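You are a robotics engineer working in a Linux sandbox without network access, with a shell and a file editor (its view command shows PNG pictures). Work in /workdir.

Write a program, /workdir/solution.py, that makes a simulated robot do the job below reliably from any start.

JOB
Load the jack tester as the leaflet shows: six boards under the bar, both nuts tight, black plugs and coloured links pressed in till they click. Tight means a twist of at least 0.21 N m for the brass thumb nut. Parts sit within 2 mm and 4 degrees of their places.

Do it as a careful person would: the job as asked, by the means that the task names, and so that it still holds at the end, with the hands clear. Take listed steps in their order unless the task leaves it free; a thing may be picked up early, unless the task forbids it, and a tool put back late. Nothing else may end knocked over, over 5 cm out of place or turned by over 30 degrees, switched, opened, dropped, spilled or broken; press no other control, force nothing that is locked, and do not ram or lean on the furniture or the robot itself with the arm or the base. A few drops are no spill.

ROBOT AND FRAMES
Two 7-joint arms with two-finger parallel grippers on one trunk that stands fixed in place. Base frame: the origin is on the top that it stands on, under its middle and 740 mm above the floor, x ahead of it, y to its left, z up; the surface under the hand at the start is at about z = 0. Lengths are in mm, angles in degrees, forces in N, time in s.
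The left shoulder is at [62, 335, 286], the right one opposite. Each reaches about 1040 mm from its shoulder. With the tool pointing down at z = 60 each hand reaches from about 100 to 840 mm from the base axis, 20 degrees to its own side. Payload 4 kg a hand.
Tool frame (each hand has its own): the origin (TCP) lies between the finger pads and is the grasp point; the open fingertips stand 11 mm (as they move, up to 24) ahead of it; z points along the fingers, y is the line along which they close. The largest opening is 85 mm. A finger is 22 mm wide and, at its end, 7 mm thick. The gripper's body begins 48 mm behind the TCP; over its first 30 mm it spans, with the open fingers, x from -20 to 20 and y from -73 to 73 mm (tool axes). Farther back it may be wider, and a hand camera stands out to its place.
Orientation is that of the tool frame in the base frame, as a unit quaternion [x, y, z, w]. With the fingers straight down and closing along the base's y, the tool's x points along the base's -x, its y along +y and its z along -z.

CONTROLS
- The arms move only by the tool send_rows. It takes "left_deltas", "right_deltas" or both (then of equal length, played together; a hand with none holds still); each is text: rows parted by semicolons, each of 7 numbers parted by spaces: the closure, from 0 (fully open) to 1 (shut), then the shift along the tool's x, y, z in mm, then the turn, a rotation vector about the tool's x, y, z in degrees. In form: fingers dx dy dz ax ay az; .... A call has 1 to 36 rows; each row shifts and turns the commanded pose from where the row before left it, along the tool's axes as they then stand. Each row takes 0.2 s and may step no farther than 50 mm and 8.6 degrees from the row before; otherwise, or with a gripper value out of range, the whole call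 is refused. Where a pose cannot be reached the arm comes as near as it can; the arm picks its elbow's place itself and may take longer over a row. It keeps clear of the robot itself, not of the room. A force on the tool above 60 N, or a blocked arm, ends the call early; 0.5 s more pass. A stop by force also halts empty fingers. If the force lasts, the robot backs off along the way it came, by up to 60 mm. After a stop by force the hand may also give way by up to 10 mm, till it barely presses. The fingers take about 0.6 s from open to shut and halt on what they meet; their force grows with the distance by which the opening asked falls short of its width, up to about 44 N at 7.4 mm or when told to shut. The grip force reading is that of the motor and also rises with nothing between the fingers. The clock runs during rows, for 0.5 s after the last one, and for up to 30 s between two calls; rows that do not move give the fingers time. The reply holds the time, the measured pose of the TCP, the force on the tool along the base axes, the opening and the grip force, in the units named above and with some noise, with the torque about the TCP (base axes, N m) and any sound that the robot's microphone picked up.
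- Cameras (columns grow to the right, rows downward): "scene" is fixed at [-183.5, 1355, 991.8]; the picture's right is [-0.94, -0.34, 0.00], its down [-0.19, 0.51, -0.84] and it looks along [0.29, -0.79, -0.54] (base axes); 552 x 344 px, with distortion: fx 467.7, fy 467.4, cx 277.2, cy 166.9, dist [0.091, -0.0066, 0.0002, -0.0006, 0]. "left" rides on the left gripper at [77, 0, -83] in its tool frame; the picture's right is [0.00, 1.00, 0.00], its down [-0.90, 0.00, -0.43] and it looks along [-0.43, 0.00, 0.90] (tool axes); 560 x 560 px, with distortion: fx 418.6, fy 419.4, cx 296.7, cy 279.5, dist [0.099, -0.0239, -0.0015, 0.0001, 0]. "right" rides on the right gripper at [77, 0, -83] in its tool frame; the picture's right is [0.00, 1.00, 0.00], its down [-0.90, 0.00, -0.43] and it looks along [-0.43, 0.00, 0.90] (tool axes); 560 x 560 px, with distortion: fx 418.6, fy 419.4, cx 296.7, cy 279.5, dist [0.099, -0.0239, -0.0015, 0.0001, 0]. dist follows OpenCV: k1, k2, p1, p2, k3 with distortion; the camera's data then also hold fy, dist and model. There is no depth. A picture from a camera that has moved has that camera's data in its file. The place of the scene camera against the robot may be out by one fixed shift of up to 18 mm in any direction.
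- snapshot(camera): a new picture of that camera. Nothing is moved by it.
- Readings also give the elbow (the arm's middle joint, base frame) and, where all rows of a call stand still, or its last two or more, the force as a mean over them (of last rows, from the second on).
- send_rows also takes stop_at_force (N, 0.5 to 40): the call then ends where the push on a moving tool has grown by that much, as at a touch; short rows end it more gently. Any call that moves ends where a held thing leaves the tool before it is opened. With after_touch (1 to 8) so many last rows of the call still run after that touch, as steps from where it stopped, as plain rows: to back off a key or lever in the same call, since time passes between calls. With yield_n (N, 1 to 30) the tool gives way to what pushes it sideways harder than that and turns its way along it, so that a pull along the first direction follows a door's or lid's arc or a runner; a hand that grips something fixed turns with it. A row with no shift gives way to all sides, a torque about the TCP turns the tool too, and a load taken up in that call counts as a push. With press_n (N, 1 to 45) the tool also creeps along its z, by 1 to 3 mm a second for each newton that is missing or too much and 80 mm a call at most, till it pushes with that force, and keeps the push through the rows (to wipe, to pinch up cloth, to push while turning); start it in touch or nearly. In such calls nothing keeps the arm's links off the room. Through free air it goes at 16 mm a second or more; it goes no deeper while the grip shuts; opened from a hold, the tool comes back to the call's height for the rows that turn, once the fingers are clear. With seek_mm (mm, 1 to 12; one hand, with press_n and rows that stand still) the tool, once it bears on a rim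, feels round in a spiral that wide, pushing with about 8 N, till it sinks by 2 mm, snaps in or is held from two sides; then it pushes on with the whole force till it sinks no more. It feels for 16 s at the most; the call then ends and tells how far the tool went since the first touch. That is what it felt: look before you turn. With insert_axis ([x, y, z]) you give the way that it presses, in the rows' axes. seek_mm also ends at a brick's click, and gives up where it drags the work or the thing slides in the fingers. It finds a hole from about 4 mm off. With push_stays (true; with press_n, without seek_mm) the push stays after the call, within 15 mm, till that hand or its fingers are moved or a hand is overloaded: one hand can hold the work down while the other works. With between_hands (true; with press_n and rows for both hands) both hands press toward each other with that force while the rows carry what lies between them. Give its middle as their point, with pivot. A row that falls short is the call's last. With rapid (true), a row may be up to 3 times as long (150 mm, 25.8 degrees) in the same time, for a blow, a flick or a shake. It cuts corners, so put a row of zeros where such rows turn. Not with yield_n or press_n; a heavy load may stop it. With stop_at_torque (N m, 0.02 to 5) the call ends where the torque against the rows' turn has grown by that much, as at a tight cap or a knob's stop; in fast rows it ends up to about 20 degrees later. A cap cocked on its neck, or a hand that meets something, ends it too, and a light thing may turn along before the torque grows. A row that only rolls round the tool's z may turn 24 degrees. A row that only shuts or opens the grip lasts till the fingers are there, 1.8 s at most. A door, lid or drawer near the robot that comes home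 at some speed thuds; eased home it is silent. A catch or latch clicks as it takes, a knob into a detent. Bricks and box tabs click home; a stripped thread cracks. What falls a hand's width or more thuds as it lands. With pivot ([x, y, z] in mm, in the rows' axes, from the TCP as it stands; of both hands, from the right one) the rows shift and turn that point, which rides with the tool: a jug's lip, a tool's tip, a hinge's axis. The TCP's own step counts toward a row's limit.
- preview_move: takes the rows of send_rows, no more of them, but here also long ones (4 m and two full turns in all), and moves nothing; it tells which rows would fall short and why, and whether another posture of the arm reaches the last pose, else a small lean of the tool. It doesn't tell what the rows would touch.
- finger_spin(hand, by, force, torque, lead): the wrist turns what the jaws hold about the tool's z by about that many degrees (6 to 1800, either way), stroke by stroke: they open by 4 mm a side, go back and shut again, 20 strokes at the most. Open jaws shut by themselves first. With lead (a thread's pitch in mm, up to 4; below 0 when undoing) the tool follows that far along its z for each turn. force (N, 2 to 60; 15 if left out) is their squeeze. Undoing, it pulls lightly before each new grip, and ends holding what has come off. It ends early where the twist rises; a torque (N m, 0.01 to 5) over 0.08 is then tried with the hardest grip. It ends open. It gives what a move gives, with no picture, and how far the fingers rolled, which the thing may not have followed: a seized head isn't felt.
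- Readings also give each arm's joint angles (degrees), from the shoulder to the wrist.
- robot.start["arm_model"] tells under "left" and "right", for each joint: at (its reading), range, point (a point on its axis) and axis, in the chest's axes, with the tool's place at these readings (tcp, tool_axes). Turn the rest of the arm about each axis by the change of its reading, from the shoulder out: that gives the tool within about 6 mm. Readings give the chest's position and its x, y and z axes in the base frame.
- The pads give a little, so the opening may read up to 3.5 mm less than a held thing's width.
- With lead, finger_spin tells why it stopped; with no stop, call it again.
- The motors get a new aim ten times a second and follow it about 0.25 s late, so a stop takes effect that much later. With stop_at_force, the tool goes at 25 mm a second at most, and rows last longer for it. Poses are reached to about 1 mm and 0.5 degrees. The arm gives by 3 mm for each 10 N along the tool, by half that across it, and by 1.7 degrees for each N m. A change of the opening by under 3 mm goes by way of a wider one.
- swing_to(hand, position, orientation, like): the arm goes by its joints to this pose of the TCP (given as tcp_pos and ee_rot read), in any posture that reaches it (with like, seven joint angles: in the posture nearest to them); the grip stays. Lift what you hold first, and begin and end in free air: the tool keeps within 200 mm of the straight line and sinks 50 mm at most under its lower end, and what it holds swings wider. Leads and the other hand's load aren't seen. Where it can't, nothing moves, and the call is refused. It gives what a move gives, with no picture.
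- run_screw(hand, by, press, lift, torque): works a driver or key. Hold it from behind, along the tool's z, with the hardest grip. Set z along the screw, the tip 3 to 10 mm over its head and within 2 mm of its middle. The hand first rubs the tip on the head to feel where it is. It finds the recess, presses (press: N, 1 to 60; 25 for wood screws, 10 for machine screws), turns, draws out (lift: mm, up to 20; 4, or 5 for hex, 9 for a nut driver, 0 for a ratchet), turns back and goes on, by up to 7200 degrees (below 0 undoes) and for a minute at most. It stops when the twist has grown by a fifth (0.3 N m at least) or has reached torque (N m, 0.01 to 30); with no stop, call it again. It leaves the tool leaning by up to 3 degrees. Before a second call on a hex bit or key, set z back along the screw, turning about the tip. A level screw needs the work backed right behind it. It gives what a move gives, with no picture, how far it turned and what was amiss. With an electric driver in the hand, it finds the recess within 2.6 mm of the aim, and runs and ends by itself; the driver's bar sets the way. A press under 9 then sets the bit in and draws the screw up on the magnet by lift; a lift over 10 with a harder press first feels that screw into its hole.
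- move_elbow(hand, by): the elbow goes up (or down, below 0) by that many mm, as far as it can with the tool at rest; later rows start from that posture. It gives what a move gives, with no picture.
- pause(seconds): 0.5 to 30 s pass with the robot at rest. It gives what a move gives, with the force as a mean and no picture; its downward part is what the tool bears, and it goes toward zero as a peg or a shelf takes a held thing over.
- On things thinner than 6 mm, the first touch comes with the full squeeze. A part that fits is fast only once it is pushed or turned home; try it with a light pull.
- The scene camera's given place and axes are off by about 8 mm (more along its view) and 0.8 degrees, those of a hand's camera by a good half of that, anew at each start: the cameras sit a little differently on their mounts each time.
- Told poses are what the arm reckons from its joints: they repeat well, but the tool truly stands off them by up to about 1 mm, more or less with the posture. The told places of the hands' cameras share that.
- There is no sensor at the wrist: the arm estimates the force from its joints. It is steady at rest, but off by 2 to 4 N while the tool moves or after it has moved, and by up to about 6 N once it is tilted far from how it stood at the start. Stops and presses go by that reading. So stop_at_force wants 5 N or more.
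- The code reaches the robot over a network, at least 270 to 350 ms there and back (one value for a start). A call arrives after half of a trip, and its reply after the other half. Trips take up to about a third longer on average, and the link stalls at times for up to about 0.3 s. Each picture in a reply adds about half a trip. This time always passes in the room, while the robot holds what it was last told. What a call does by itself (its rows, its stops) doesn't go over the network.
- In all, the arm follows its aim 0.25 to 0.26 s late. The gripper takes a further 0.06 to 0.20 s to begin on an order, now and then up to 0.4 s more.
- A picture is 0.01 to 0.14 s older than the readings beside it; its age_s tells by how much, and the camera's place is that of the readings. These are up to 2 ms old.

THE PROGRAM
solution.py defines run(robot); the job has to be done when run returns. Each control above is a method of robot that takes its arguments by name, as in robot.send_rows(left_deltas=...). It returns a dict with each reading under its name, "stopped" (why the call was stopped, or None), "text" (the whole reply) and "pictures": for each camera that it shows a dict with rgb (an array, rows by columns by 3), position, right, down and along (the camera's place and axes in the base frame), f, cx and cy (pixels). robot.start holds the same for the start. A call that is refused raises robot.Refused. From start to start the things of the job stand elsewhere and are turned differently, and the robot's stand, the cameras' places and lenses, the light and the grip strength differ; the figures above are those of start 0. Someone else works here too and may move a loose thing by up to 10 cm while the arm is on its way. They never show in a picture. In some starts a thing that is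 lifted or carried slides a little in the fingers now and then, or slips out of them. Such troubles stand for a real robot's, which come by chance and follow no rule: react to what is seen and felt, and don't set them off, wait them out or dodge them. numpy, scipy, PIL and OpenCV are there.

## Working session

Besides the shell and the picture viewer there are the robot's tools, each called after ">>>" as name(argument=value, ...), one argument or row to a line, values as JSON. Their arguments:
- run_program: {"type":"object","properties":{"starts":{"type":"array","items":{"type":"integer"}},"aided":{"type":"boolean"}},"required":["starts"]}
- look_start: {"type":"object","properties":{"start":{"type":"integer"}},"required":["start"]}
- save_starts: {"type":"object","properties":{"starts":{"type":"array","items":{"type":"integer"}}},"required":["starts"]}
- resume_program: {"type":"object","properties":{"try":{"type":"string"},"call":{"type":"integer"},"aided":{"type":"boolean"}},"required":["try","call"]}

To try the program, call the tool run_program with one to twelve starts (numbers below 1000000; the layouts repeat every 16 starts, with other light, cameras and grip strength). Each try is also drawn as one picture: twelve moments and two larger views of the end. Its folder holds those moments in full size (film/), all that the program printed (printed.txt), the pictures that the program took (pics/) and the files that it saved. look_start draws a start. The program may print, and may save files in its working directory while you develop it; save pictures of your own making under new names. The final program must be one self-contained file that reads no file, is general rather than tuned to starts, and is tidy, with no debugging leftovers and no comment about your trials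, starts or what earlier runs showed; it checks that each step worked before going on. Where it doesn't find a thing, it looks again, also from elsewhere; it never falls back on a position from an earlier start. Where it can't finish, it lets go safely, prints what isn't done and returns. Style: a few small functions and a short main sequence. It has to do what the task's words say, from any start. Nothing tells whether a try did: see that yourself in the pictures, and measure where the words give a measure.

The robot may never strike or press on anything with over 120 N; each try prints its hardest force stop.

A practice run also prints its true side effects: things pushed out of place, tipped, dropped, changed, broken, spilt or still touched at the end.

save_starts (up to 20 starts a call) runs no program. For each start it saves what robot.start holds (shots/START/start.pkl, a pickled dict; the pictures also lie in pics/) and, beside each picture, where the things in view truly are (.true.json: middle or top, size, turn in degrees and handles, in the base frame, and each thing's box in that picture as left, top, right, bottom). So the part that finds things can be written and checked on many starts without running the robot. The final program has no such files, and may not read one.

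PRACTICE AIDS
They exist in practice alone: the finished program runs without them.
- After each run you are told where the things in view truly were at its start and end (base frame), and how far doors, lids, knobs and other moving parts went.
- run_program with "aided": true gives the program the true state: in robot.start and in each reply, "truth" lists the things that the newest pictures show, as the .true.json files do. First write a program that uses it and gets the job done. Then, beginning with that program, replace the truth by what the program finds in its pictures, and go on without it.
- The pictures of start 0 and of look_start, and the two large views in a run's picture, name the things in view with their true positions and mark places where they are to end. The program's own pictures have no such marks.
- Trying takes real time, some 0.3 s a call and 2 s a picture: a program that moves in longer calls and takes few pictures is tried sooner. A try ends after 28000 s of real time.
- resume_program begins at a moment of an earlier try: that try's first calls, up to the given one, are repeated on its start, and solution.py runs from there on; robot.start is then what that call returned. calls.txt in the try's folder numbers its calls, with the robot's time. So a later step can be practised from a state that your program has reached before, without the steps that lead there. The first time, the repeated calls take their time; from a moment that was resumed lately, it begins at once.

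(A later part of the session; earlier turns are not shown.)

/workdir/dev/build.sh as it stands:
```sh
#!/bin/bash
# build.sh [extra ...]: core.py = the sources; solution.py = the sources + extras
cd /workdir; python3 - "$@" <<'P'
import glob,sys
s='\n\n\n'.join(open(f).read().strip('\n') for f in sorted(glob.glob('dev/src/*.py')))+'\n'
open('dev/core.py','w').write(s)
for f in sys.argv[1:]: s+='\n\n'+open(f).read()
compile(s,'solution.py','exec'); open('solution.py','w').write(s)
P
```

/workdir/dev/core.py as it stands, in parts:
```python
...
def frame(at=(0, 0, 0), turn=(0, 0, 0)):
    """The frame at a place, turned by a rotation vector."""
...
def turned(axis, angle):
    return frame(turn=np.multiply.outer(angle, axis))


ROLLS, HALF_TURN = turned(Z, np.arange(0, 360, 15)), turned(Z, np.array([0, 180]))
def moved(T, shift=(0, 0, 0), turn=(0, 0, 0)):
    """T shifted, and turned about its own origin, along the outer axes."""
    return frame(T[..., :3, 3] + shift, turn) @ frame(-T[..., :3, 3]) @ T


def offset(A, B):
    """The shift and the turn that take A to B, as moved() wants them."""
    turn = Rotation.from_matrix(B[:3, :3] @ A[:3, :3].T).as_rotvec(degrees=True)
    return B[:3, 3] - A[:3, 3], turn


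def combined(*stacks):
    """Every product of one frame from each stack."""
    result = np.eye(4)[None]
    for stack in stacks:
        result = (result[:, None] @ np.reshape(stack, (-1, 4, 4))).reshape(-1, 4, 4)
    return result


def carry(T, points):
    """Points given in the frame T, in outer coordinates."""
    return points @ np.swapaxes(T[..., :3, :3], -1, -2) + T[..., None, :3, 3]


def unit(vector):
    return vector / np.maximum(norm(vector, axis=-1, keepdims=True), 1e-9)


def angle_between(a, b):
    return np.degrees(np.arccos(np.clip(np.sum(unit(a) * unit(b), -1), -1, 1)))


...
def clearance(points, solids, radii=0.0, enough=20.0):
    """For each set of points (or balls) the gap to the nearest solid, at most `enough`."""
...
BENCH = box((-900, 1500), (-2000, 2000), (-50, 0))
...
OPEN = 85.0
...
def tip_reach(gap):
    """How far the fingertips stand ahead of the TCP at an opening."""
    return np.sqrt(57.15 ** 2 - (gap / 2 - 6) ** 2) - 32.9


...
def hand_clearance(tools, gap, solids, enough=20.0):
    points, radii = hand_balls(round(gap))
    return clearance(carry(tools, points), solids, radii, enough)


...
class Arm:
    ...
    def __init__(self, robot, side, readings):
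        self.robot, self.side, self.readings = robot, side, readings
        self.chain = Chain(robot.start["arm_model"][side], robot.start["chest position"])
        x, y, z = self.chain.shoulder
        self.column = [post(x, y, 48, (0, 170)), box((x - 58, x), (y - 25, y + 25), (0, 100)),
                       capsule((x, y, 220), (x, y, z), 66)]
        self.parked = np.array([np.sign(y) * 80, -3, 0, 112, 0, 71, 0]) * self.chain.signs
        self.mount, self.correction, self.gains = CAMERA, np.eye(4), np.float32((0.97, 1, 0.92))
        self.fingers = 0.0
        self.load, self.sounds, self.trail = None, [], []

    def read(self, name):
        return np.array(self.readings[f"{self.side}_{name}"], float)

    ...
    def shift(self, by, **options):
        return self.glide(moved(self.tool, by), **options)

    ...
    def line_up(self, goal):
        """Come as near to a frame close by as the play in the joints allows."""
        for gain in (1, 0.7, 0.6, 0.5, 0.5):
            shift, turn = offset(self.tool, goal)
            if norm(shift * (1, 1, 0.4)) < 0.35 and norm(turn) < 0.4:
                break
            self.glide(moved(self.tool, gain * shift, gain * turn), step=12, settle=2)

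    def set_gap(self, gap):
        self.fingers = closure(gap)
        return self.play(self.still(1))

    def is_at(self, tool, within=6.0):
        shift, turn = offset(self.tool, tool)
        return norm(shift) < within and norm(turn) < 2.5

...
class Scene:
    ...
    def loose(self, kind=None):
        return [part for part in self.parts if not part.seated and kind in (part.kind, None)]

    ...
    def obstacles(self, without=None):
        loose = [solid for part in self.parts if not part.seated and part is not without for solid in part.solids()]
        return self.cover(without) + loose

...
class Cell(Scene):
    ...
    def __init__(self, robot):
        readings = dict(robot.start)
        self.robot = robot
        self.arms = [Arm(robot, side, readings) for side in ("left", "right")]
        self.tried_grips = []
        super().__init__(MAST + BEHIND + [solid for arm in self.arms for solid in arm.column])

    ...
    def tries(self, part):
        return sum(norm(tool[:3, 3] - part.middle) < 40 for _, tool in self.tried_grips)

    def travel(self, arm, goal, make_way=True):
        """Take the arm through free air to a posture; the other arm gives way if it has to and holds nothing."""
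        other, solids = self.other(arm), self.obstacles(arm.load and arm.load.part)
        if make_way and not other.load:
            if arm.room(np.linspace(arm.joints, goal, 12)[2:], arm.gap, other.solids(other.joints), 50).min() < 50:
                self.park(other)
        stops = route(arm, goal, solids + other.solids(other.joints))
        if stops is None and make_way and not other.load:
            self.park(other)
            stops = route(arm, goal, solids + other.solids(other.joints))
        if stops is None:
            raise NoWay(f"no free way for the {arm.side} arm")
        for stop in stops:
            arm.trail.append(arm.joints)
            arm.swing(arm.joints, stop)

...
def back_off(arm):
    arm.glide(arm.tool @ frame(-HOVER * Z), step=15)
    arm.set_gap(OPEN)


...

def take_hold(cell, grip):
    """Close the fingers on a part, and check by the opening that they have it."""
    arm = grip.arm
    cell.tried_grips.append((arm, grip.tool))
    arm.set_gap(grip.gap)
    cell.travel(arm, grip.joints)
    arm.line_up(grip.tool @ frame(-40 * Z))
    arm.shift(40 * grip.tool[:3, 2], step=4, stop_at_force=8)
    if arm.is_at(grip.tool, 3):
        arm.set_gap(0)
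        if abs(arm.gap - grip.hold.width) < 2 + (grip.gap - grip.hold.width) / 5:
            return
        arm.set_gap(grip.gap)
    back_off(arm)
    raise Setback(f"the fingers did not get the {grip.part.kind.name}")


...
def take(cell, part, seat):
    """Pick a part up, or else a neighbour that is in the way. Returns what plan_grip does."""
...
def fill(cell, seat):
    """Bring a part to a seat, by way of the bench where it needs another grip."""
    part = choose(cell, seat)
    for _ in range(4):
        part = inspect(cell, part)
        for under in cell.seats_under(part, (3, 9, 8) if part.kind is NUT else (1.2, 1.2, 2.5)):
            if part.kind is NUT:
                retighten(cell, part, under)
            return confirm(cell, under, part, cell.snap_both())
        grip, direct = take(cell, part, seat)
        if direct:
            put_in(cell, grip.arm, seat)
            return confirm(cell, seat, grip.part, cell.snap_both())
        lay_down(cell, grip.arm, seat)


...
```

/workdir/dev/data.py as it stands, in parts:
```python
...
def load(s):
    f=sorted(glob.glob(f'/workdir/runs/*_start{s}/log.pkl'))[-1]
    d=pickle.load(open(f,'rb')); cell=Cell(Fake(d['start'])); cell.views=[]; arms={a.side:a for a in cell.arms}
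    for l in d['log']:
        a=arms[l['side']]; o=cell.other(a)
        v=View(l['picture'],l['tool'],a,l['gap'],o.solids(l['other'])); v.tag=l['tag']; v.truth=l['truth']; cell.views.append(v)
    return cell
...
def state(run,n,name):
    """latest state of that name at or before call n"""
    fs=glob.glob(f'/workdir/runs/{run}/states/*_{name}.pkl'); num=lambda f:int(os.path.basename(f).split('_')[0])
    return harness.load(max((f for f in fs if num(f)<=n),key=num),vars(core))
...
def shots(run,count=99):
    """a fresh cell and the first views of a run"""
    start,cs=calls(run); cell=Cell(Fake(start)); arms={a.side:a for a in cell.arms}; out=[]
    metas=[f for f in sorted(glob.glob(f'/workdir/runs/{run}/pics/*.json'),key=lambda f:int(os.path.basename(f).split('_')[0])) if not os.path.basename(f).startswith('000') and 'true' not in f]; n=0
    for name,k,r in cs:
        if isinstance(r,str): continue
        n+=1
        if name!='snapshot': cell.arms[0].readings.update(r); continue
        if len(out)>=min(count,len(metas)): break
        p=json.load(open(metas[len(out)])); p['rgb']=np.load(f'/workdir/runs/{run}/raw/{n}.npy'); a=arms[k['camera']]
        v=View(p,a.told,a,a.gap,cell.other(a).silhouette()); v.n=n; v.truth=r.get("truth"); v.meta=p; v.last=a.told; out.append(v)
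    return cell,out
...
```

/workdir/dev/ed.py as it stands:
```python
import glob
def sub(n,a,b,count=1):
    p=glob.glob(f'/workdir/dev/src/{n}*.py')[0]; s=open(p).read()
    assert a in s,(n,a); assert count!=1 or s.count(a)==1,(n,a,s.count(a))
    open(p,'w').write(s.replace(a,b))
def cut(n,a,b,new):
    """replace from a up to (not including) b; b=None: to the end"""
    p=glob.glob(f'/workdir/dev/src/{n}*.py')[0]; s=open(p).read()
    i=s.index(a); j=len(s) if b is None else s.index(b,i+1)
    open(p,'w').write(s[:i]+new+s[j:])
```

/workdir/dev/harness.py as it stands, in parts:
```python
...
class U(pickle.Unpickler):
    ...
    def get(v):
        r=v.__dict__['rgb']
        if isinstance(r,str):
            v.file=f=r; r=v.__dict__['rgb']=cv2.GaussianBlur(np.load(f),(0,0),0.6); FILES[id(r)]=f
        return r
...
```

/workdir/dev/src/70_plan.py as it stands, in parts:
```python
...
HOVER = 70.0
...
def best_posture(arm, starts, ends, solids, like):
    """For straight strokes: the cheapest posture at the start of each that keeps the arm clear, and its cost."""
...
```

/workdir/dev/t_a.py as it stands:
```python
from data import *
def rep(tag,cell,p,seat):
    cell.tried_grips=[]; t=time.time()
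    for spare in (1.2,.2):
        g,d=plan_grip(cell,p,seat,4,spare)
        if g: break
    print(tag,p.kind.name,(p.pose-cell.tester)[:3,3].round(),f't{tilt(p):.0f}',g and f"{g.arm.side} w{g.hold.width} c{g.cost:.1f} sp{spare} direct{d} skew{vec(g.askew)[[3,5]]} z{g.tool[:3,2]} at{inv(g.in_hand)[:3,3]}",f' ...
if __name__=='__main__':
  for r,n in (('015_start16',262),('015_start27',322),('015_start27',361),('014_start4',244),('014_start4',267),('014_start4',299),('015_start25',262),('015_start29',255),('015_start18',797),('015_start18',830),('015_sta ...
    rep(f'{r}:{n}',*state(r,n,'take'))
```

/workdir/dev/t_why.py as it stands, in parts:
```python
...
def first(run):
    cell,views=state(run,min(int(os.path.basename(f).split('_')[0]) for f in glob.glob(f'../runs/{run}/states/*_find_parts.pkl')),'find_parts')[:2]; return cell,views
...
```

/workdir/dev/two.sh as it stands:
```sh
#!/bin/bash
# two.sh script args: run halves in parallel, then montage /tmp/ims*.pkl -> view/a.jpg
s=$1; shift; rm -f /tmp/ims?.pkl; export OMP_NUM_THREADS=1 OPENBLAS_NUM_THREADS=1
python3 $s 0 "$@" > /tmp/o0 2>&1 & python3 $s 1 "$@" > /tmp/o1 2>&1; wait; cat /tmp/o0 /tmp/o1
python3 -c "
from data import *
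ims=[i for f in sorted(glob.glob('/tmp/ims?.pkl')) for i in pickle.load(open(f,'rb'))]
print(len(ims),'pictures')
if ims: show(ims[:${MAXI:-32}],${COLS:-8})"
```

```bash
cd /workdir/dev; cat data.py; cat ../runs/021_start107/pics/996_left.json | head -c 900; echo; cat > crop.py <<'E'
"""crop.py run x y z half [first last] [max]: crops round a place from a run's pictures -> view/a.jpg"""
import sys,glob,json,os,re,cv2,numpy as np
run=sys.argv[1]; P=np.array(list(map(float,sys.argv[2:5]))); half=float(sys.argv[5])
a,b=(int(sys.argv[6]),int(sys.argv[7])) if len(sys.argv)>7 else (0,10**6); mx=int(sys.argv[8]) if len(sys.argv)>8 else 18
far=float(os.environ.get('FAR',260)); S=int(os.environ.get('S',200))
ims=[]
for f in sorted(glob.glob(f'/workdir/runs/{run}/pics/*.json'),key=lambda f:int(os.path.basename(f).split('_')[0])):
    n=int(os.path.basename(f).split('_')[0])
    if not a<=n<=b or 'true' in f: continue
    c=json.load(open(f)); d=P-np.array(c['position']); z=d@np.array(c['along'])
    if z<30 or z>far: continue
    u=c['f']*(d@np.array(c['right']))/z+c['cx']; v=c['f']*(d@np.array(c['down']))/z+c['cy']
    if not(100<u<480 and 80<v<420): continue
    r=half*c['f']/z; M=np.array([[S/2/r,0,S/2-u*S/2/r],[0,S/2/r,S/2-v*S/2/r]])
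    im=cv2.warpAffine(cv2.imread(f[:-5]+'.png'),M,(S,S),flags=cv2.INTER_CUBIC)
    im=np.uint8(255*(im/255.)**0.75)
    cv2.putText(im,os.path.basename(f)[:-5],(3,14),0,0.45,(0,255,255),1); ims.append(im)
print(len(ims))
if len(ims)>mx: ims=[ims[int(i)] for i in np.linspace(0,len(ims)-1,mx)]
cols=min(len(ims),1200//S)
while len(ims)%cols: ims.append(ims[0]*0)
cv2.imwrite('/workdir/view/a.jpg',np.vstack([np.hstack(ims[i:i+cols]) for i in range(0,len(ims),cols)]))
E
FAR=200 python3 crop.py 021_start107 276 114 6 45 500 1100 18; grep -c . ../runs/021_start107/calls.txt
```

```text
import pickle,glob,time,sys
from core import *
import core
np.set_printoptions(precision=2,suppress=True,linewidth=200)
OFF={2:(0,100),15:(0,100),4:(0,-100),8:(0,-100),9:(0,-100),11:(0,300),13:(0,400),14:(0,500),12:(-50,-150)}
class Fake:
    Refused=RuntimeError
    def __init__(s,start): s.start=start
def tester0(s): return frame(np.r_[np.add((315,-5),OFF.get(s%16,(0,0))),0])
def load(s):
    f=sorted(glob.glob(f'/workdir/runs/*_start{s}/log.pkl'))[-1]
    d=pickle.load(open(f,'rb')); cell=Cell(Fake(d['start'])); cell.views=[]; arms={a.side:a for a in cell.arms}
    for l in d['log']:
        a=arms[l['side']]; o=cell.other(a)
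        v=View(l['picture'],l['tool'],a,l['gap'],o.solids(l['other'])); v.tag=l['tag']; v.truth=l['truth']; cell.views.append(v)
    return cell
STARTS=[0,2,3,7,9,10,11,12,13,14,15]
def draw(view,items,k=2,crop=None,text=None,out=None):
    """items: (solids,pose,bgr)"""
    im=cv2.resize(view.rgb[:,:,::-1],None,fx=k,fy=k,interpolation=cv2.INTER_CUBIC)
    for solids,pose,col in items:
        p,n,c=outline(solids,carry(inv(pose),view.eye[None])[0],2.5/view.scale(pose[:3,3])*2/k*1.5)
        for u in (view.project(carry(pose,p))+.5)*k-.5:
            if abs(u).max()<1e4: cv2.circle(im,(int(u[0]*16),int(u[1]*16)),8,col,-1,cv2.LINE_AA,4)
    if crop is not None:
        c,r=crop; u=(view.project(np.array([c],float))[0]+.5)*k; r=int(r*view.scale(np.array(c))*k)
        im=cv2.getRectSubPix(im,(2*r,2*r),tuple(map(float,u.round()+.5)))
    if out: im=cv2.resize(im,(out,out),interpolation=cv2.INTER_AREA)
    if text: cv2.putText(im,text,(3,12),0,0.42,(0,255,255),1,cv2.LINE_AA)
    return im
def show(ims,cols,name='a'):
    h=max(i.shape[0] for i in ims); w=max(i.shape[1] for i in ims)
    ims=[cv2.copyMakeBorder(i,0,h-i.shape[0],0,w-i.shape[1],0) for i in ims]
    while len(ims)%cols: ims.append(ims[0]*0)
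    cv2.imwrite(f'/workdir/view/{name}.jpg',np.vstack([np.hstack(ims[i:i+cols]) for i in range(0,len(ims),cols)]),[1,93])
def vec(T): return np.concatenate(offset(np.eye(4),T))

def loadcal(s):
    cell=load(s); T=cell.tester=tester0(s)
    try: CAL=pickle.load(open('/workdir/dev/cal2.pkl','rb'))
    except FileNotFoundError: CAL={}
    for a in cell.arms:
        if (s,a.side) not in CAL:
            c=T@inv(calibrate(a,[v for v in cell.views if v.tag=='cal' and v.arm is a],T)); CAL[s,a.side]=a.mount,c,a.gains
            pickle.dump(CAL,open('/workdir/dev/cal2.pkl','wb'))
        a.mount,a.correction,a.gains=CAL[s,a.side]
    cell.fixtures=placed(fixture_shapes(),T); cell.standing+=placed(neighbour_shapes(),T)
    return cell
NAMES={'jack board':'board','clamp bar':'bar','brass thumb nut':'nut','black test plug':'plug','red link plug':'red link','yellow link plug':'yellow link','blue link plug':'blue link'}
def truths(views):
    seen=[]
    for v in views:
        for t in v.truth or []:
            if t['name'] in NAMES and not any(norm(np.subtract(t['centre'],s['centre']))<5 for s in seen): seen.append(t)
    return seen
def centre(p): return carry(p.pose,np.array([[0,0,9.5 if p.kind.name=='board' else 0]]))[0]
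def match(p,T):
    c=[t for t in T if NAMES[t['name']]==p.kind.name]
    if not c: return None,99
    t=min(c,key=lambda t:norm(centre(p)-t['centre'])); return t,norm(centre(p)-t['centre'])
def tilt(p): return angle_between(p.pose[:3,2],Z)
def calls(run):
    f=open(f'/workdir/runs/{run}/calls.pkl','rb'); start=pickle.load(f); out=[]
    while True:
        try: out.append(pickle.load(f))
        except (EOFError,pickle.UnpicklingError): return start,out
def told(r,side): return frame(r[side+'_tcp_pos'],Rotation.from_quat(r[side+'_ee_rot']).as_rotvec(degrees=True))
import harness,os,re
def state(run,n,name):
    """latest state of that name at or before call n"""
    fs=glob.glob(f'/workdir/runs/{run}/states/*_{name}.pkl'); num=lambda f:int(os.path.basename(f).split('_')[0])
    return harness.load(max((f for f in fs if num(f)<=n),key=num),vars(core))
def states(batch,name):
    for f in sorted(glob.glob(f'/workdir/runs/{batch}*/states/*_{name}.pkl'),key=lambda f:[int(x) for x in re.findall(r'\d+',f)]):
        b,s,n=re.findall(r'\d+',f)[:3]
        if os.path.basename(f)==f'{n}_{name}.pkl': yield f'{s}:{n}',harness.load(f,vars(core))
def raw(run,n,size=None):
    while not os.path.exists(f'/workdir/runs/{run}/raw/{n}.npy'): n-=1
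    im=np.load(f'/workdir/runs/{run}/raw/{n}.npy')[:,:,::-1].copy()
    if size: im=cv2.resize(im,(size,size),interpolation=cv2.INTER_AREA)
    cv2.putText(im,f'{run[9:]}:{n}',(3,14),0,0.5,(0,255,255),1); return im
import json
def shots(run,count=99):
    """a fresh cell and the first views of a run"""
    start,cs=calls(run); cell=Cell(Fake(start)); arms={a.side:a for a in cell.arms}; out=[]
    metas=[f for f in sorted(glob.glob(f'/workdir/runs/{run}/pics/*.json'),key=lambda f:int(os.path.basename(f).split('_')[0])) if not os.path.basename(f).startswith('000') and 'true' not in f]; n=0
    for name,k,r in cs:
        if isinstance(r,str): continue
        n+=1
        if name!='snapshot': cell.arms[0].readings.update(r); continue
        if len(out)>=min(count,len(metas)): break
        p=json.load(open(metas[len(out)])); p['rgb']=np.load(f'/workdir/runs/{run}/raw/{n}.npy'); a=arms[k['camera']]
        v=View(p,a.told,a,a.gap,cell.other(a).silhouette()); v.n=n; v.truth=r.get("truth"); v.meta=p; v.last=a.told; out.append(v)
    return cell,out
def recal(cell,views):
    for a in cell.arms:
        vs=sorted([v for v in views if v.arm is a],key=lambda v:v.n)[:3]; a.correction=np.eye(4); a.mount=CAMERA
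        a.correction=cell.tester@inv(calibrate(a,vs,cell.tester))
def dry(cell):
    """make the arms move without a robot"""
    def put(a,q):
        T=a.chain.forward(q)[0]; a.readings.update({a.side+'_joint angles':q,a.side+'_tcp_pos':T[:3,3],a.side+'_ee_rot':Rotation.from_matrix(T[:3,:3]).as_quat()})
    def swing(a,s,q): put(a,q); print('   swing',a.side,q.round().astype(int),a.told[:3,3].round())
    Arm.swing=swing; Arm.set_gap=lambda a,g:a.readings.update({a.side+'_finger_gap':g})
    class V:
        def __init__(s,a): s.eye=(a.tool@a.mount)[:3,3]
    Cell.snap=lambda c,a:V(a)
    return put
_hl=harness.load
def _load(f,G,robot=None):
    o=_hl(f,G,robot); c=o[0]
    if isinstance(c,Cell) and c.tester is not None:
        c.fixtures=placed(fixture_shapes(),c.tester)
        if not hasattr(c,'steps'):
            c.steps=leaflet_steps(c.tester)
            for p in c.parts:
                if p.seated: c.seats_under(p,(5,5,20))[0].part=p
        for a in c.arms: a.__dict__.setdefault('trail',[])
    return o
harness.load=_load
{"position": [223.4, 19.2, 202.5], "right": [-0.8706, 0.4922, -0.0008], "down": [0.4229, 0.7491, 0.5098], "along": [0.2515, 0.4434, -0.8603], "f": 418.6, "cx": 296.7, "cy": 279.5, "fy": 419.4, "dist": [0.099, -0.0239, -0.0015, 0.0001, 0], "model": "radial", "age_s": 0.085}
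0
1402Traceback (most recent call last):
  File "/workdir/dev/crop.py", line 21, in <module>
    while len(ims)%cols: ims.append(ims[0]*0)
          ~~~~~~~~^~~~~
ZeroDivisionError: integer modulo by zero
```

View /workdir/view/a.jpg

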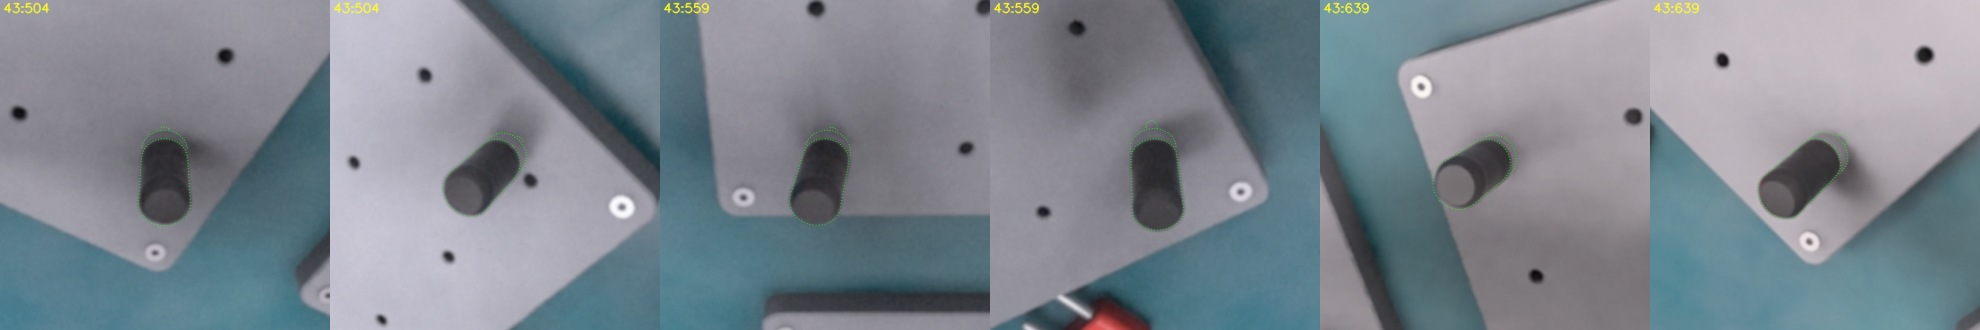

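```bash
cd /workdir/dev; ls ../runs/021_start107/pics | sort -n | sed -n '1p;7,12p;$p'; FAR=200 python3 crop.py 021_start107 276 114 6 45 0 100000 18
```

```text
000_left.json
002_right.json
002_right.png
005_left.json
005_left.png
010_left.json
010_left.png
1476_right.png
2
```

View /workdir/view/a.jpg

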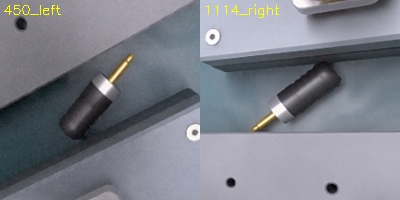

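```bash
cd /workdir/dev; FAR=240 python3 crop.py 021_start107 276 114 6 45 400 1150 24; sed -n '430,900p' ../runs/021_start107/calls.txt | awk '{c=substr($4,1,2); if($4=="snapshot")c="P"; if($4=="swing_to")c="w"; if($4=="send_rows")c="r"; if(NR%60==1)printf "\n%s t=%s ",$1,$2; printf "%s",c}'
```

```text
31

430 t=1894.9 rrrfirrfirrrPPwPwPwPwwPwPrrrrrrrrrrrrrrrrwwPwwwwwPrrrrrrrPPwPw
490 t=2148.5 wwwwPrwrrrrrrrrrrwrPwwwwPrrrrrrrrrrPPwwwwPwPrwwwwwrrrrrrrrrw
550 t=2302.4 wPwPrrrrrrrrrrPPrwPwPrwwrrrrrrrrrrrPwPrwwwwwwwwrrrrrrrrrrwPw
610 t=2435.7 PwPwPwPwwwwwwPrwwwwwwrrrrrwrrrrrPwPrwwrrrrrrwrPrrrrrrrrrrPPw
670 t=2577.6 rPwPrwrrrrrrrrwPwrPrrwwwwwwwwrrrrrrrrrrwwrrrrwPwwPrwwwrrrrrr
730 t=2711.1 rrrrrrrrwwwwwPwwrPrwrrrrrrrrrwwPwwwwPrrrrrrrrrPPwPwrPrPwwrwP
790 t=2880.7 rPwPwPwPwPwPwPwPrPwPwPwPwPwPwPwPwPrwPwPrwPwPwPwPwPwPwPwrPwwP
850 t=3040.7 wwPwPwPwPrPwPwwPwPwPwwPwPwPwPwPwPwwPwwwwPwwwPwwwwPw
```

View /workdir/view/a.jpg

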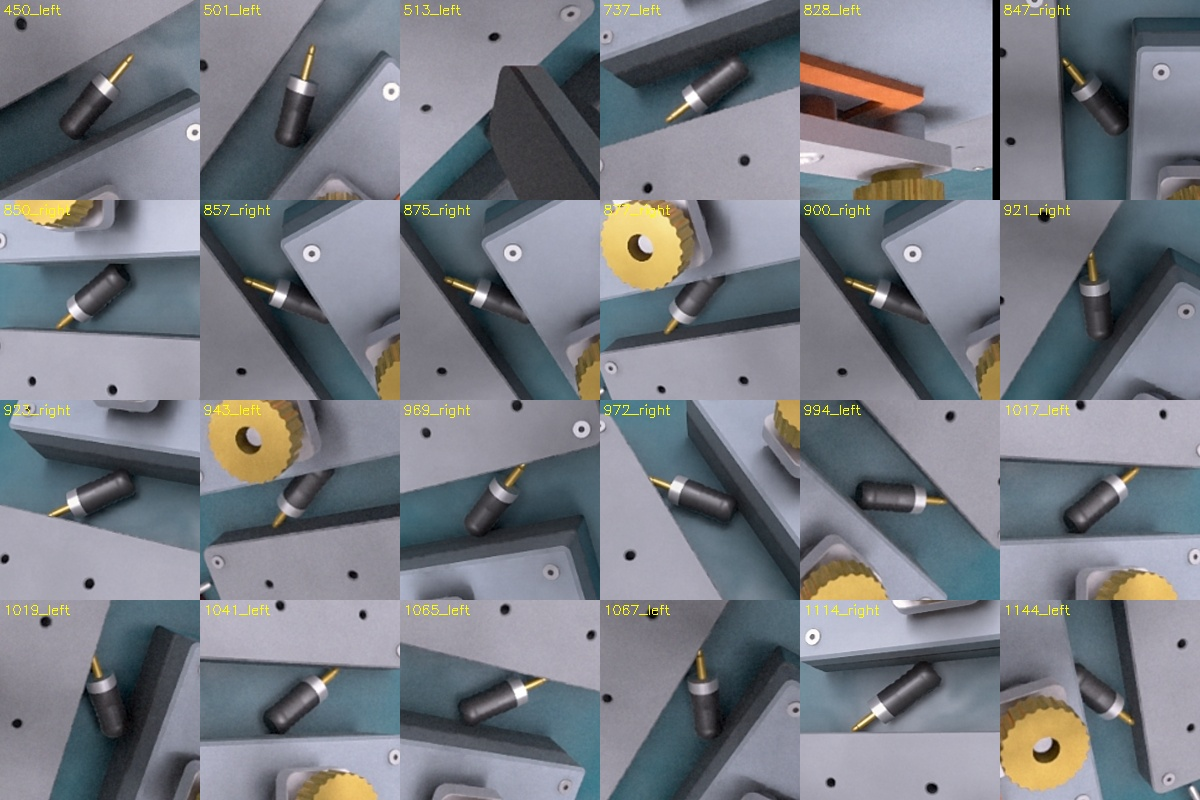

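```bash
cd /workdir/dev; cat picks.py; python3 picks.py 017 | cut -c1-200; cat t_mc.py
```

```text
"""picks.py BATCH [all]: the picks that failed"""
import sys,glob,re
for d in sorted(glob.glob(f'/workdir/runs/{sys.argv[1]}*/trace.txt'),key=lambda f:int(re.findall(r'start(\d+)',f)[0])):
    L=open(d).read().split('\n'); s=re.findall(r'start(\d+)',d)[0]; n=0; last=None; cnt=0
    for i,l in enumerate(L):
        if l[:1].isdigit(): n=int(l.split()[0])
        if '# take ' in l: what=l.split('# take ')[1]
        if '# take_hold' in l:
            at=[float(x) for x in re.findall(r'at\[(.*)\]',l)[0].split()]; o=''; res='ok'
            for j in range(i+1,len(L)):
                m=L[j]
                if "'stop_at_force': 8" in m:
                    p=eval(re.findall(r'p=(\[.*?\])',m)[0]); o=f"short{p[2]-at[2]:.1f}"+(' STOP' if 'stopped' in m else '')
                    q=L[j+1]
                    if 'n=1 ' in q: o+=' gap'+re.findall(r'gap=([-\d.]+)',q)[0]+' dz%.1f'%(eval(re.findall(r'p=(\[.*?\])',q)[0])[2]-p[2])
                if 'PRINT Trying' in m: res=m.split('again: the ')[-1][:22]; break
                if re.search('# (take|measure_load|review)',m): break
            if res!='ok' or len(sys.argv)>2:
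                cnt+=1
                if cnt<=9 or len(sys.argv)>2: print(f'{s}:{n}',what,re.sub(r'\. *|(?<=\[) +',' ',re.findall(r'(w\d+ gap\d+)',l)[0]+' '+re.findall(r'(tilt.*) at',l)[0]).replace(' skew[0 0 ]',''),o,res if 'fingers did' not in res else '')
32:38 board[-144,-51,0]t0s0.88 w11 gap21 tilt0 short0.3 gap0.0 dz0.1 
32:374 nut[-109,-198,14]t90s0.83 w28 gap38 tilt30 short0.6 gap27.1 dz0.0 nut slipped out of the
34:481 plug[-197,-91,7]t90s0.81 w13 gap23 tilt30 short0.1 gap0.0 dz-0.1 
35:104 board[52,372,0]t0s0.88 w11 gap21 tilt0 short0.0 gap0.0 dz0.1 
35:306 nut[144,-255,7]t0s0.96 w28 gap38 tilt0 short0.4 gap27.6 dz0.2 nut slipped out of the
36:193 board[-64,412,0]t0s0.81 w11 gap21 tilt0 short0.3 gap0.0 dz0.1 
38:370 nut[221,-301,8]t0s0.85 w28 gap38 tilt0 short0.3 gap27.6 dz0.1 nut slipped out of the
39:604 plug[181,-66,7]t92s0.76 w13 gap17 tilt2 short-0.1 gap13.2 dz0.4       # PRINT Trying a
39:687 plug[68,-180,7]t90s0.88 w43 gap63 tilt0 skew[ 0 -24 ] short-0.3 gap41.2 dz-0.1 plug slipped out of th
39:741 plug[260,361,6]t90s0.83 w13 gap23 tilt30 short-0.3 gap12.8 dz0.3 plug slipped out of th
39:807 bluelink[88,-336,17]t106s0.82 w39 gap49 tilt29 short-0.4 gap38.8 dz-0.1 blue link slipped out 
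40:664 plug[-36,-352,8]t92s0.80 w43 gap49 tilt15 skew[ 0 -6 ] short0.3 gap30.5 dz1.7 
41:286 nut[141,-90,13]t0s0.98 w28 gap38 tilt0 short0.0 gap27.5 dz-0.6 nut slipped out of the
43:217 board[-204,194,0]t0s0.83 w11 gap21 tilt30 short0.5 gap0.0 dz0.1 
43:503 plug[-55,-298,25]t0s0.83 w13 gap23 tilt15 short0.0 gap12.9 dz0.2 plug slipped out of th
43:558 plug[-63,-298,26]t7s0.80 w13 gap23 tilt17 short-0.3 gap12.9 dz0.3 plug does not come fre
"""grips for parts lying against walls"""
from t_a import *
k=int(sys.argv[1]); rng=np.random.default_rng(k); cell=state('015_start19',556,'take')[0]; cell.parts=[p for p in cell.parts if p.seated]
S={s.kind:s for st in cell.steps for s in st}
if k==0:
    for n in (645,657): rep(n,*state('015_start26',n,'take'))
for kind,up in ((PLUG,X),(LINKS[0],Y),(NUT,Z),(BOARD,Z)):
    bad=0; N=int(sys.argv[2]); t0=time.time()
    for i in range(N):
        while True:
            T=turned(Z,rng.uniform(0,360))@upright(up); T[2,3]=-carry(T,kind.points)[:,2].min()
            T=cell.tester@frame((rng.uniform(-130,200),rng.uniform(-400,-100),0))@T
            if 0<clearance(carry(T,kind.points),cell.cover()[1:])<1.5: break
        p=Part(kind,T); cell.tried_grips=[]
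        for spare in (1.2,.2):
            g,d=plan_grip(cell,p,S[kind],4,spare)
            if g: break
        if not g: bad+=1; print('  ',kind.name,(T-cell.tester)[:2,3].round(),T[:2,2])
    print(kind.name,bad,'/',N,f'{(time.time()-t0)/N:.1f}s',flush=True)
```

```bash
cd /workdir/dev; python3 picks.py 017 all | grep -E "w43|w39|skew|,-1[78][0-9],|,-3[345][0-9]," | cut -c1-150; cat t_a.py; sed -n '300,392p' ../runs/021_start110/calls.txt | awk '{c=substr($4,1,2); if($4=="snapshot")c="P"; if($4=="swing_to")c="w"; if($4=="send_rows")c="r"; if(NR%100==1)printf "\n%s t=%s ",$1,$2; printf "%s",c}'; echo; S=150 FAR=330 python3 crop.py 021_start110 297 637 60 50 300 430 24
```

```text
32:267 bar[170,-54,7]t11s1.00 w26 gap38 tilt1 skew[-12 0 ] short0.3 gap26.7 dz0.3 ok
32:794 plug[97,-48,7]t91s0.77 w43 gap53 tilt15 short1.1 gap42.9 dz0.2 ok
34:449 plug[-180,-173,7]t91s0.63 w13 gap23 tilt31 short-0.7 gap12.8 dz0.2 ok
34:497 plug[121,-337,6]t90s0.81 w13 gap23 tilt0 short1.1 gap12.4 dz-0.1 ok
34:520 plug[261,-338,6]t90s0.70 w13 gap23 tilt45 short-1.3 gap12.8 dz0.4 ok
34:650 plug[-37,-345,5]t91s0.77 w43 gap53 tilt1 short-0.9 gap43.2 dz0.2 ok
34:863 redlink[93,-169,7]t90s0.80 w33 gap50 tilt0 skew[ 0 -18 ] short0.2 gap37.6 dz0.5 ok
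35:333 nut[112,-331,7]t1s0.93 w28 gap38 tilt1 short0.4 gap27.6 dz0.2 ok
35:446 plug[53,-182,14]t50s0.81 w13 gap23 tilt5 short0.7 gap12.7 dz0.2 ok
35:668 plug[-52,-181,19]t38s0.70 w13 gap23 tilt8 short-0.3 gap13.2 dz0.3 ok
36:269 bar[168,-55,13]t48s0.87 w8 gap22 tilt18 skew[24 0 ] short0.8 gap7.9 dz1.4 ok
36:428 plug[-138,-340,5]t91s0.78 w13 gap23 tilt16 short0.8 gap12.7 dz0.0 ok
36:521 plug[-19,-182,14]t53s0.73 w13 gap23 tilt7 short0.7 gap12.7 dz0.1 ok
36:744 bluelink[90,-115,20]t1s0.86 w33 gap53 tilt16 skew[ 0 24 ] short0.1 gap33.1 dz0.2 ok
38:581 plug[48,-331,6]t90s0.70 w43 gap55 tilt0 skew[0 6 ] short0.6 gap43.2 dz0.1 ok
38:635 plug[85,-129,7]t90s0.71 w43 gap52 tilt0 skew[ 0 -12 ] short0.3 gap42.8 dz0.1 ok
38:692 plug[-76,-185,6]t90s0.74 w43 gap53 tilt0 short0.4 gap43.2 dz0.2 ok
38:777 bluelink[61,-182,20]t15s0.95 w33 gap41 tilt62 skew[24 0 ] short0.0 gap32.4 dz0.1 ok
38:870 redlink[126,-241,6]t90s0.83 w39 gap48 tilt0 skew[ 0 12 ] short0.3 gap39.2 dz0.4 ok
39:334 nut[-136,-330,8]t1s0.89 w28 gap38 tilt16 short0.3 gap28.0 dz0.4 ok
39:687 plug[68,-180,7]t90s0.88 w43 gap63 tilt0 skew[ 0 -24 ] short-0.3 gap41.2 dz-0.1 plug slipped out of th
39:807 bluelink[88,-336,17]t106s0.82 w39 gap49 tilt29 short-0.4 gap38.8 dz-0.1 blue link slipped out 
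39:822 bluelink[100,-364,6]t90s0.86 w39 gap49 tilt0 short-0.3 gap39.2 dz0.3 ok
39:928 redlink[-50,-350,19]t0s0.82 w13 gap23 tilt15 short-0.7 gap13.2 dz0.2 ok
40:549 plug[-37,-185,6]t90s0.69 w43 gap58 tilt0 skew[ 0 12 ] short-1.3 gap42.9 dz0.7 ok
40:605 plug[33,-335,7]t92s0.82 w43 gap63 tilt2 skew[ 0 -24 ] short-0.2 gap41.3 dz0.1 ok
40:664 plug[-36,-352,8]t92s0.80 w43 gap49 tilt15 skew[ 0 -6 ] short0.3 gap30.5 dz1.7 
40:687 plug[-30,-349,6]t90s0.76 w43 gap53 tilt15 short0.4 gap43.2 dz0.1 ok
41:482 plug[-208,-346,6]t90s0.83 w13 gap23 tilt60 short-1.1 gap12.8 dz0.1 ok
41:627 plug[61,-181,18]t37s0.76 w13 gap23 tilt7 short0.4 gap12.4 dz-0.2 ok
41:670 bluelink[136,-178,20]t0s0.94 w13 gap23 tilt15 short0.3 gap12.8 dz0.2 ok
42:337 nut[119,-352,8]t0s0.82 w28 gap38 tilt0 short-0.8 gap27.5 dz0.2 ok
42:456 plug[-60,-343,6]t90s0.77 w13 gap23 tilt0 short0.2 gap12.4 dz-0.1 ok
42:588 plug[40,-358,7]t90s0.69 w43 gap55 tilt0 skew[0 6 ] short-0.2 gap43.2 dz0.3 ok
42:643 plug[33,-181,18]t38s0.62 w13 gap23 tilt8 short0.6 gap12.4 dz0.2 ok
43:338 bar[170,-163,7]t13s0.95 w26 gap38 tilt1 skew[-12 0 ] short0.7 gap27.2 dz0.4 ok
43:361 bar[261,-339,4]t0s1.00 w26 gap36 tilt0 short0.4 gap26.0 dz0.3 ok
43:397 nut[127,-355,7]t0s0.91 w28 gap38 tilt0 short-0.3 gap28.0 dz0.4 ok
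43:690 plug[-37,-180,6]t90s0.82 w43 gap63 tilt0 skew[ 0 24 ] short1.4 gap41.2 dz0.2 ok
43:741 plug[-90,-106,6]t90s0.79 w43 gap60 tilt0 skew[ 0 18 ] short1.1 gap42.3 dz0.2 ok
62:331 nut[-48,-336,7]t0s0.88 w28 gap38 tilt0 short0.4 gap28.1 dz0.2 ok
62:580 plug[67,-177,7]t90s0.74 w43 gap53 tilt0 short0.5 gap42.9 dz0.0 ok
62:635 bluelink[89,-7,19]t0s0.92 w33 gap53 tilt0 skew[ 0 -24 ] short0.7 gap32.5 dz0.2 ok
from data import *
def rep(tag,cell,p,seat):
    cell.tried_grips=[]; t=time.time()
    for spare in (1.2,.2):
        g,d=plan_grip(cell,p,seat,4,spare)
        if g: break
    print(tag,p.kind.name,(p.pose-cell.tester)[:3,3].round(),f't{tilt(p):.0f}',g and f"{g.arm.side} w{g.hold.width} c{g.cost:.1f} sp{spare} direct{d} skew{vec(g.askew)[[3,5]]} z{g.tool[:3,2]} at{inv(g.in_hand)[:3,3]}",f'{time.time()-t:.0f}s')
if __name__=='__main__':
  for r,n in (('015_start16',262),('015_start27',322),('015_start27',361),('014_start4',244),('014_start4',267),('014_start4',299),('015_start25',262),('015_start29',255),('015_start18',797),('015_start18',830),('015_start19',369),('015_start25',433),('015_start26',506),('015_start26',645),('015_start26',657),('015_start22',645),('015_start21',705)):
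    rep(f'{r}:{n}',*state(r,n,'take'))

300 t=682.0 wwrPwwwrrrfirrrrPwPwPwPwPwPrwrrrrrrrwrrrrrPwPrwrrrrrrrrrwrrrrrwPwPrrrrrrrrwPwwwPwwwrrrrrrfirrrfi
11
```

View /workdir/view/a.jpg

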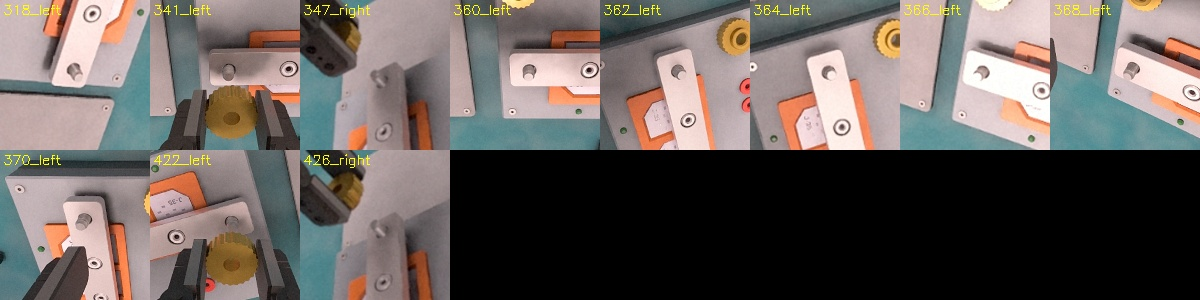

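```bash
cd /workdir/dev; python3 - <<'E'
from ed import *
p='/workdir/dev/src/70_plan.py'; s=open(p).read().rstrip('\n')
s+='''


def slide_length(points, way, walls):
    """How far a part that is close to a wall has to slide this way to get clear, or 0 if that does not help."""
    lengths = np.arange(0, 221, 10)
    room = clearance(points + np.outer(lengths, way)[:, None], walls, enough=18)
    room[np.minimum.accumulate(room) < min(room[0], 0) - 1] = -np.inf
    return lengths[room.argmax()] * (room[0] < 8 and room.max() > room[0] + 8)


def shoves(cell, part):
    """Ways to slide a part along the bench out of a tight spot, the best first.

    Each is a cost, an arm, its posture above the start, the shut fingers' frame behind the part, and the stroke.
    """
    solids, points, options = cell.obstacles(part), carry(part.pose, part.kind.points), []
    leans = frame(np.outer((2.5, 6.5, 6.5, 6.5, 6.5), Z), 20 * np.array([0 * X, X, -X, Y, -Y]))
    tips = combined(frame(np.outer(range(-9, 10, 3), Y)), leans, ROLLS[::6], turned(Y, 180))
    for heading in frame(part.middle * (1, 1, 0) - cell.tester[:3, 3]) @ cell.tester @ ROLLS:
        way = heading[:3, 0]
        length = slide_length(points, way, [solid for solid in solids if solid is not BENCH])
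        if not length or points[:, 2].min() > 3:
            continue
        tools = heading @ frame((((points - part.middle) @ way).min() - 17) * X) @ tips @ frame(-tip_reach(0) * Z)
        stroke, room = (length + 10) * way, np.full(len(tools), 4.0)
        for share, back in product(np.linspace(0, 1, length // 15 + 2), (0, 30, HOVER)):
            free = room > 1.2
            room[free] = np.minimum(room[free], hand_clearance(moved(tools[free], share * stroke) @ frame(-back * Z), 0, solids, 4))
        cost = length / 30 + np.abs(tips[:, 1, 3]) / 4 + tips[:, 2, 3] / 4 - room
        tools, cost = tools[room > 1.2], cost[room > 1.2]
        for arm in cell.arms if len(tools) else []:
            joints, strain = best_posture(arm, tools @ frame(-HOVER * Z), moved(tools, stroke), solids, arm.joints)
            options += [(cost[n] + strain[n], arm, joints[n], tools[n], stroke) for n in np.flatnonzero(np.isfinite(strain))]
    return sorted(options, key=lambda option: option[0])
'''
open(p,'w').write(s)
cut('80','def take_hold','        arm.set_gap(0)','''def reach_down(cell, arm, joints, tool, gap):
    """Bring the fingers, this far open, from the posture above a frame down to it; returns whether they got there."""
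    arm.set_gap(gap)
    cell.travel(arm, joints)
    arm.line_up(tool @ frame(-40 * Z))
    arm.shift(40 * tool[:3, 2], step=4, stop_at_force=8)
    return arm.is_at(tool, 3)


def shove(cell, part):
    """Slide a part out of a tight spot with the shut fingers; returns whether there was a way to try that."""
    for _, arm, joints, tool, stroke in shoves(cell, part)[5 * cell.shoves_at(part)::3][:10]:
        with suppress(NoWay):
            arrived = reach_down(cell, arm, joints, tool, 0)
            cell.shoved.append(part.middle)
            if arrived:
                arm.shift(stroke, step=4, stop_at_force=10)
                arm.shift(-5 * unit(stroke))
                part.pose = moved(part.pose, offset(tool, arm.tool)[0])
            back_off(arm)
            return True
        arm.set_gap(OPEN)
    return False


def take_hold(cell, grip):
    """Close the fingers on a part, and check by the opening that they have it."""
    arm = grip.arm
    cell.tried_grips.append((arm, grip.tool))
    if reach_down(cell, arm, grip.joints, grip.tool, grip.gap):
''')
sub('60','        self.tried_grips = []\n','        self.tried_grips, self.shoved = [], []\n')
sub('60','''    def travel(''','''    def shoves_at(self, part):
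        return sum(norm(place - part.middle) < 25 for place in self.shoved)

    def travel(''')
sub('90','''    for _ in range(4):
        part = inspect''','''    for _ in range(5):
        part = inspect''')
sub('90','''        grip, direct = take(cell, part, seat)
''','''        if cell.tries(part) > 2 * cell.shoves_at(part) and shove(cell, part):
            continue
        grip, direct = take(cell, part, seat)
''')
E
./build.sh; python3 lint.py
sed -i "s/        for a in c.arms: a.__dict__.setdefault('trail',\[\])/        c.__dict__.setdefault('shoved',[])\n&/" data.py
cat > t_shove.py <<'E'
from data import *
k=int(sys.argv[1]); seen=set()
for batch in sys.argv[2:]:
  for d in sorted(glob.glob(f'/workdir/runs/{batch}_*'))[k::2]:
    run=os.path.basename(d); n=min(int(os.path.basename(f).split('_')[0]) for f in glob.glob(d+'/states/*_do_step.pkl'))
    if batch=='015' and int(run[9:])%16 not in (1,5,12,13,15): continue
    cell=state(run,n,'do_step')[0]; out=[]
    for p in cell.loose():
        pts=carry(p.pose,p.kind.points)
        if pts[:,2].min()>3 or clearance(pts,cell.obstacles(p)[1:])>=8: continue
        t=time.time(); o=shoves(cell,p)
        out.append(f"{p.kind.name}{(p.pose-cell.tester)[:2,3].round().astype(int).tolist()} "+(f"{len(o)} {o[0][1].side[0]} {o[0][4][:2].round().astype(int).tolist()} lean{angle_between(o[0][3][:3,2],-Z):.0f}" if o else 'NONE')+f" {time.time()-t:.0f}s")
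    print(run[9:],' | '.join(out).replace(', ',','),flush=True)
E
./two.sh t_shove.py 017 015
```

```text
undefined set()
207 [(32, 'route'), (28, 'free_grips'), (26, 'look'), (26, 'layings'), (24, 'shoves'), (22, 'holds_of')] maxline 137 lines 2019
32 bar[171,-54] NONE 0s | board[94,330] 318 l [60,0] lean20 0s | board[-97,324] 129 r [20,35] lean20 0s | blue link[91,-136] NONE 0s | nut[-109,-199] 256 r [0,50] lean20 0s | plug[152,122] NONE 0s | plug[-97,-102] 10 l [-15,-58] lean0 0s
35 board[130,201] NONE 0s | blue link[93,-60] NONE 0s | nut[112,-331] 300 r [39,10] lean20 0s | plug[-51,-181] 9 l [-80,0] lean0 0s | plug[54,-182] 18 r [80,0] lean0 0s
38 blue link[62,-181] 12 r [130,0] lean0 0s | red link[126,-241] 355 r [16,58] lean20 0s | plug[48,-331] 38 r [110,0] lean20 0s | plug[-76,-185] 12 l [-70,0] lean0 0s | plug[84,-129] NONE 0s
40 board[-73,331] 80 r [-80,0] lean20 0s | board[-103,84] 156 r [-21,77] lean20 0s | yellow link[-105,-385] 82 r [-15,-58] lean20 0s | red link[129,-203] 317 r [21,-21] lean20 0s | nut[120,-307] 144 r [0,-60] lean20 0s | nut[-113,-303] 37 l [-15,-58] lean20 0s | plug[-100,-78] 284 r [-20,35] lean20 0s | plug[-37,-186] 6 l [-110,0] lean0 0s | plug[-36,-353] 31 r [-110,0] lean20 0s | plug[33,-336] 70 r [150,0] lean20 0s
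42 plug[-60,-344] 38 l [-70,0] lean20 0s | plug[40,-357] NONE 0s
62 blue link[89,-7] 10 l [13,48] lean0 0s | nut[-107,-275] 79 l [0,-90] lean20 0s | plug[67,-177] 16 l [120,0] lean0 0s
21 board[-2,188] 48 r [-140,0] lean0 0s | yellow link[9,-184] 18 r [160,0] lean0 0s | nut[96,58] NONE 0s | nut[121,-295] 88 r [0,-70] lean20 0s | plug[15,-331] 46 r [140,0] lean20 0s | plug[-90,-150] 2 l [-34,-126] lean0 0s
29 board[-52,328] 70 l [-100,0] lean20 0s | board[-94,154] NONE 0s | yellow link[89,-140] 43 r [13,48] lean0 0s | red link[46,-344] 324 r [100,0] lean20 0s | nut[-36,-179] NONE 0s | plug[57,-181] 16 l [130,0] lean0 0s
34 board[118,286] 82 l [0,150] lean20 0s | red link[93,-169] NONE 0s | nut[94,-117] NONE 0s | nut[93,10] NONE 0s | plug[121,-337] 2010 r [-5,-19] lean20 1s
36 bar[167,-55] NONE 0s | board[108,151] 34 r [41,155] lean20 0s | blue link[90,-115] NONE 0s | yellow link[95,-379] 55 r [23,-87] lean20 0s
39 board[61,331] 212 l [87,23] lean20 0s | board[94,151] NONE 0s | blue link[89,-336] 119 r [70,0] lean20 0s | red link[-49,-350] NONE 0s | nut[-105,-197] 127 r [10,39] lean20 0s
41 bar[149,215] NONE 0s | board[70,326] NONE 0s | yellow link[-118,-243] 115 l [-18,-68] lean20 0s | plug[61,-182] 4 l [-200,0] lean0 0s
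43 bar[170,-162] 24 l [0,-170] lean20 0s | board[86,323] 42 l [70,0] lean20 0s | board[14,194] 3 l [150,0] lean20 0s | red link[-121,-235] 585 r [-20,35] lean20 0s | plug[99,-37] NONE 0s | plug[127,-169] NONE 0s | plug[-38,-180] 8 r [-110,0] lean0 0s | plug[-90,-106] 27 l [-16,-58] lean20 0s
17 yellow link[-82,-341] 26 l [-97,-26] lean20 0s | plug[179,-74] 52 r [0,-120] lean0 0s | plug[124,-188] 225 r [26,-15] lean20 0s | plug[-105,-187] 132 r [0,20] lean20 0s
28 blue link[50,-343] 122 r [100,0] lean20 0s | nut[182,41] NONE 0s | plug[178,0] NONE 0s
31 yellow link[69,-351] 154 r [80,0] lean0 0s | nut[117,-294] 100 r [0,-70] lean20 0s | nut[-73,-345] 133 r [-60,0] lean20 0s | plug[128,-195] 964 r [-15,26] lean20 0s
0 pictures
```

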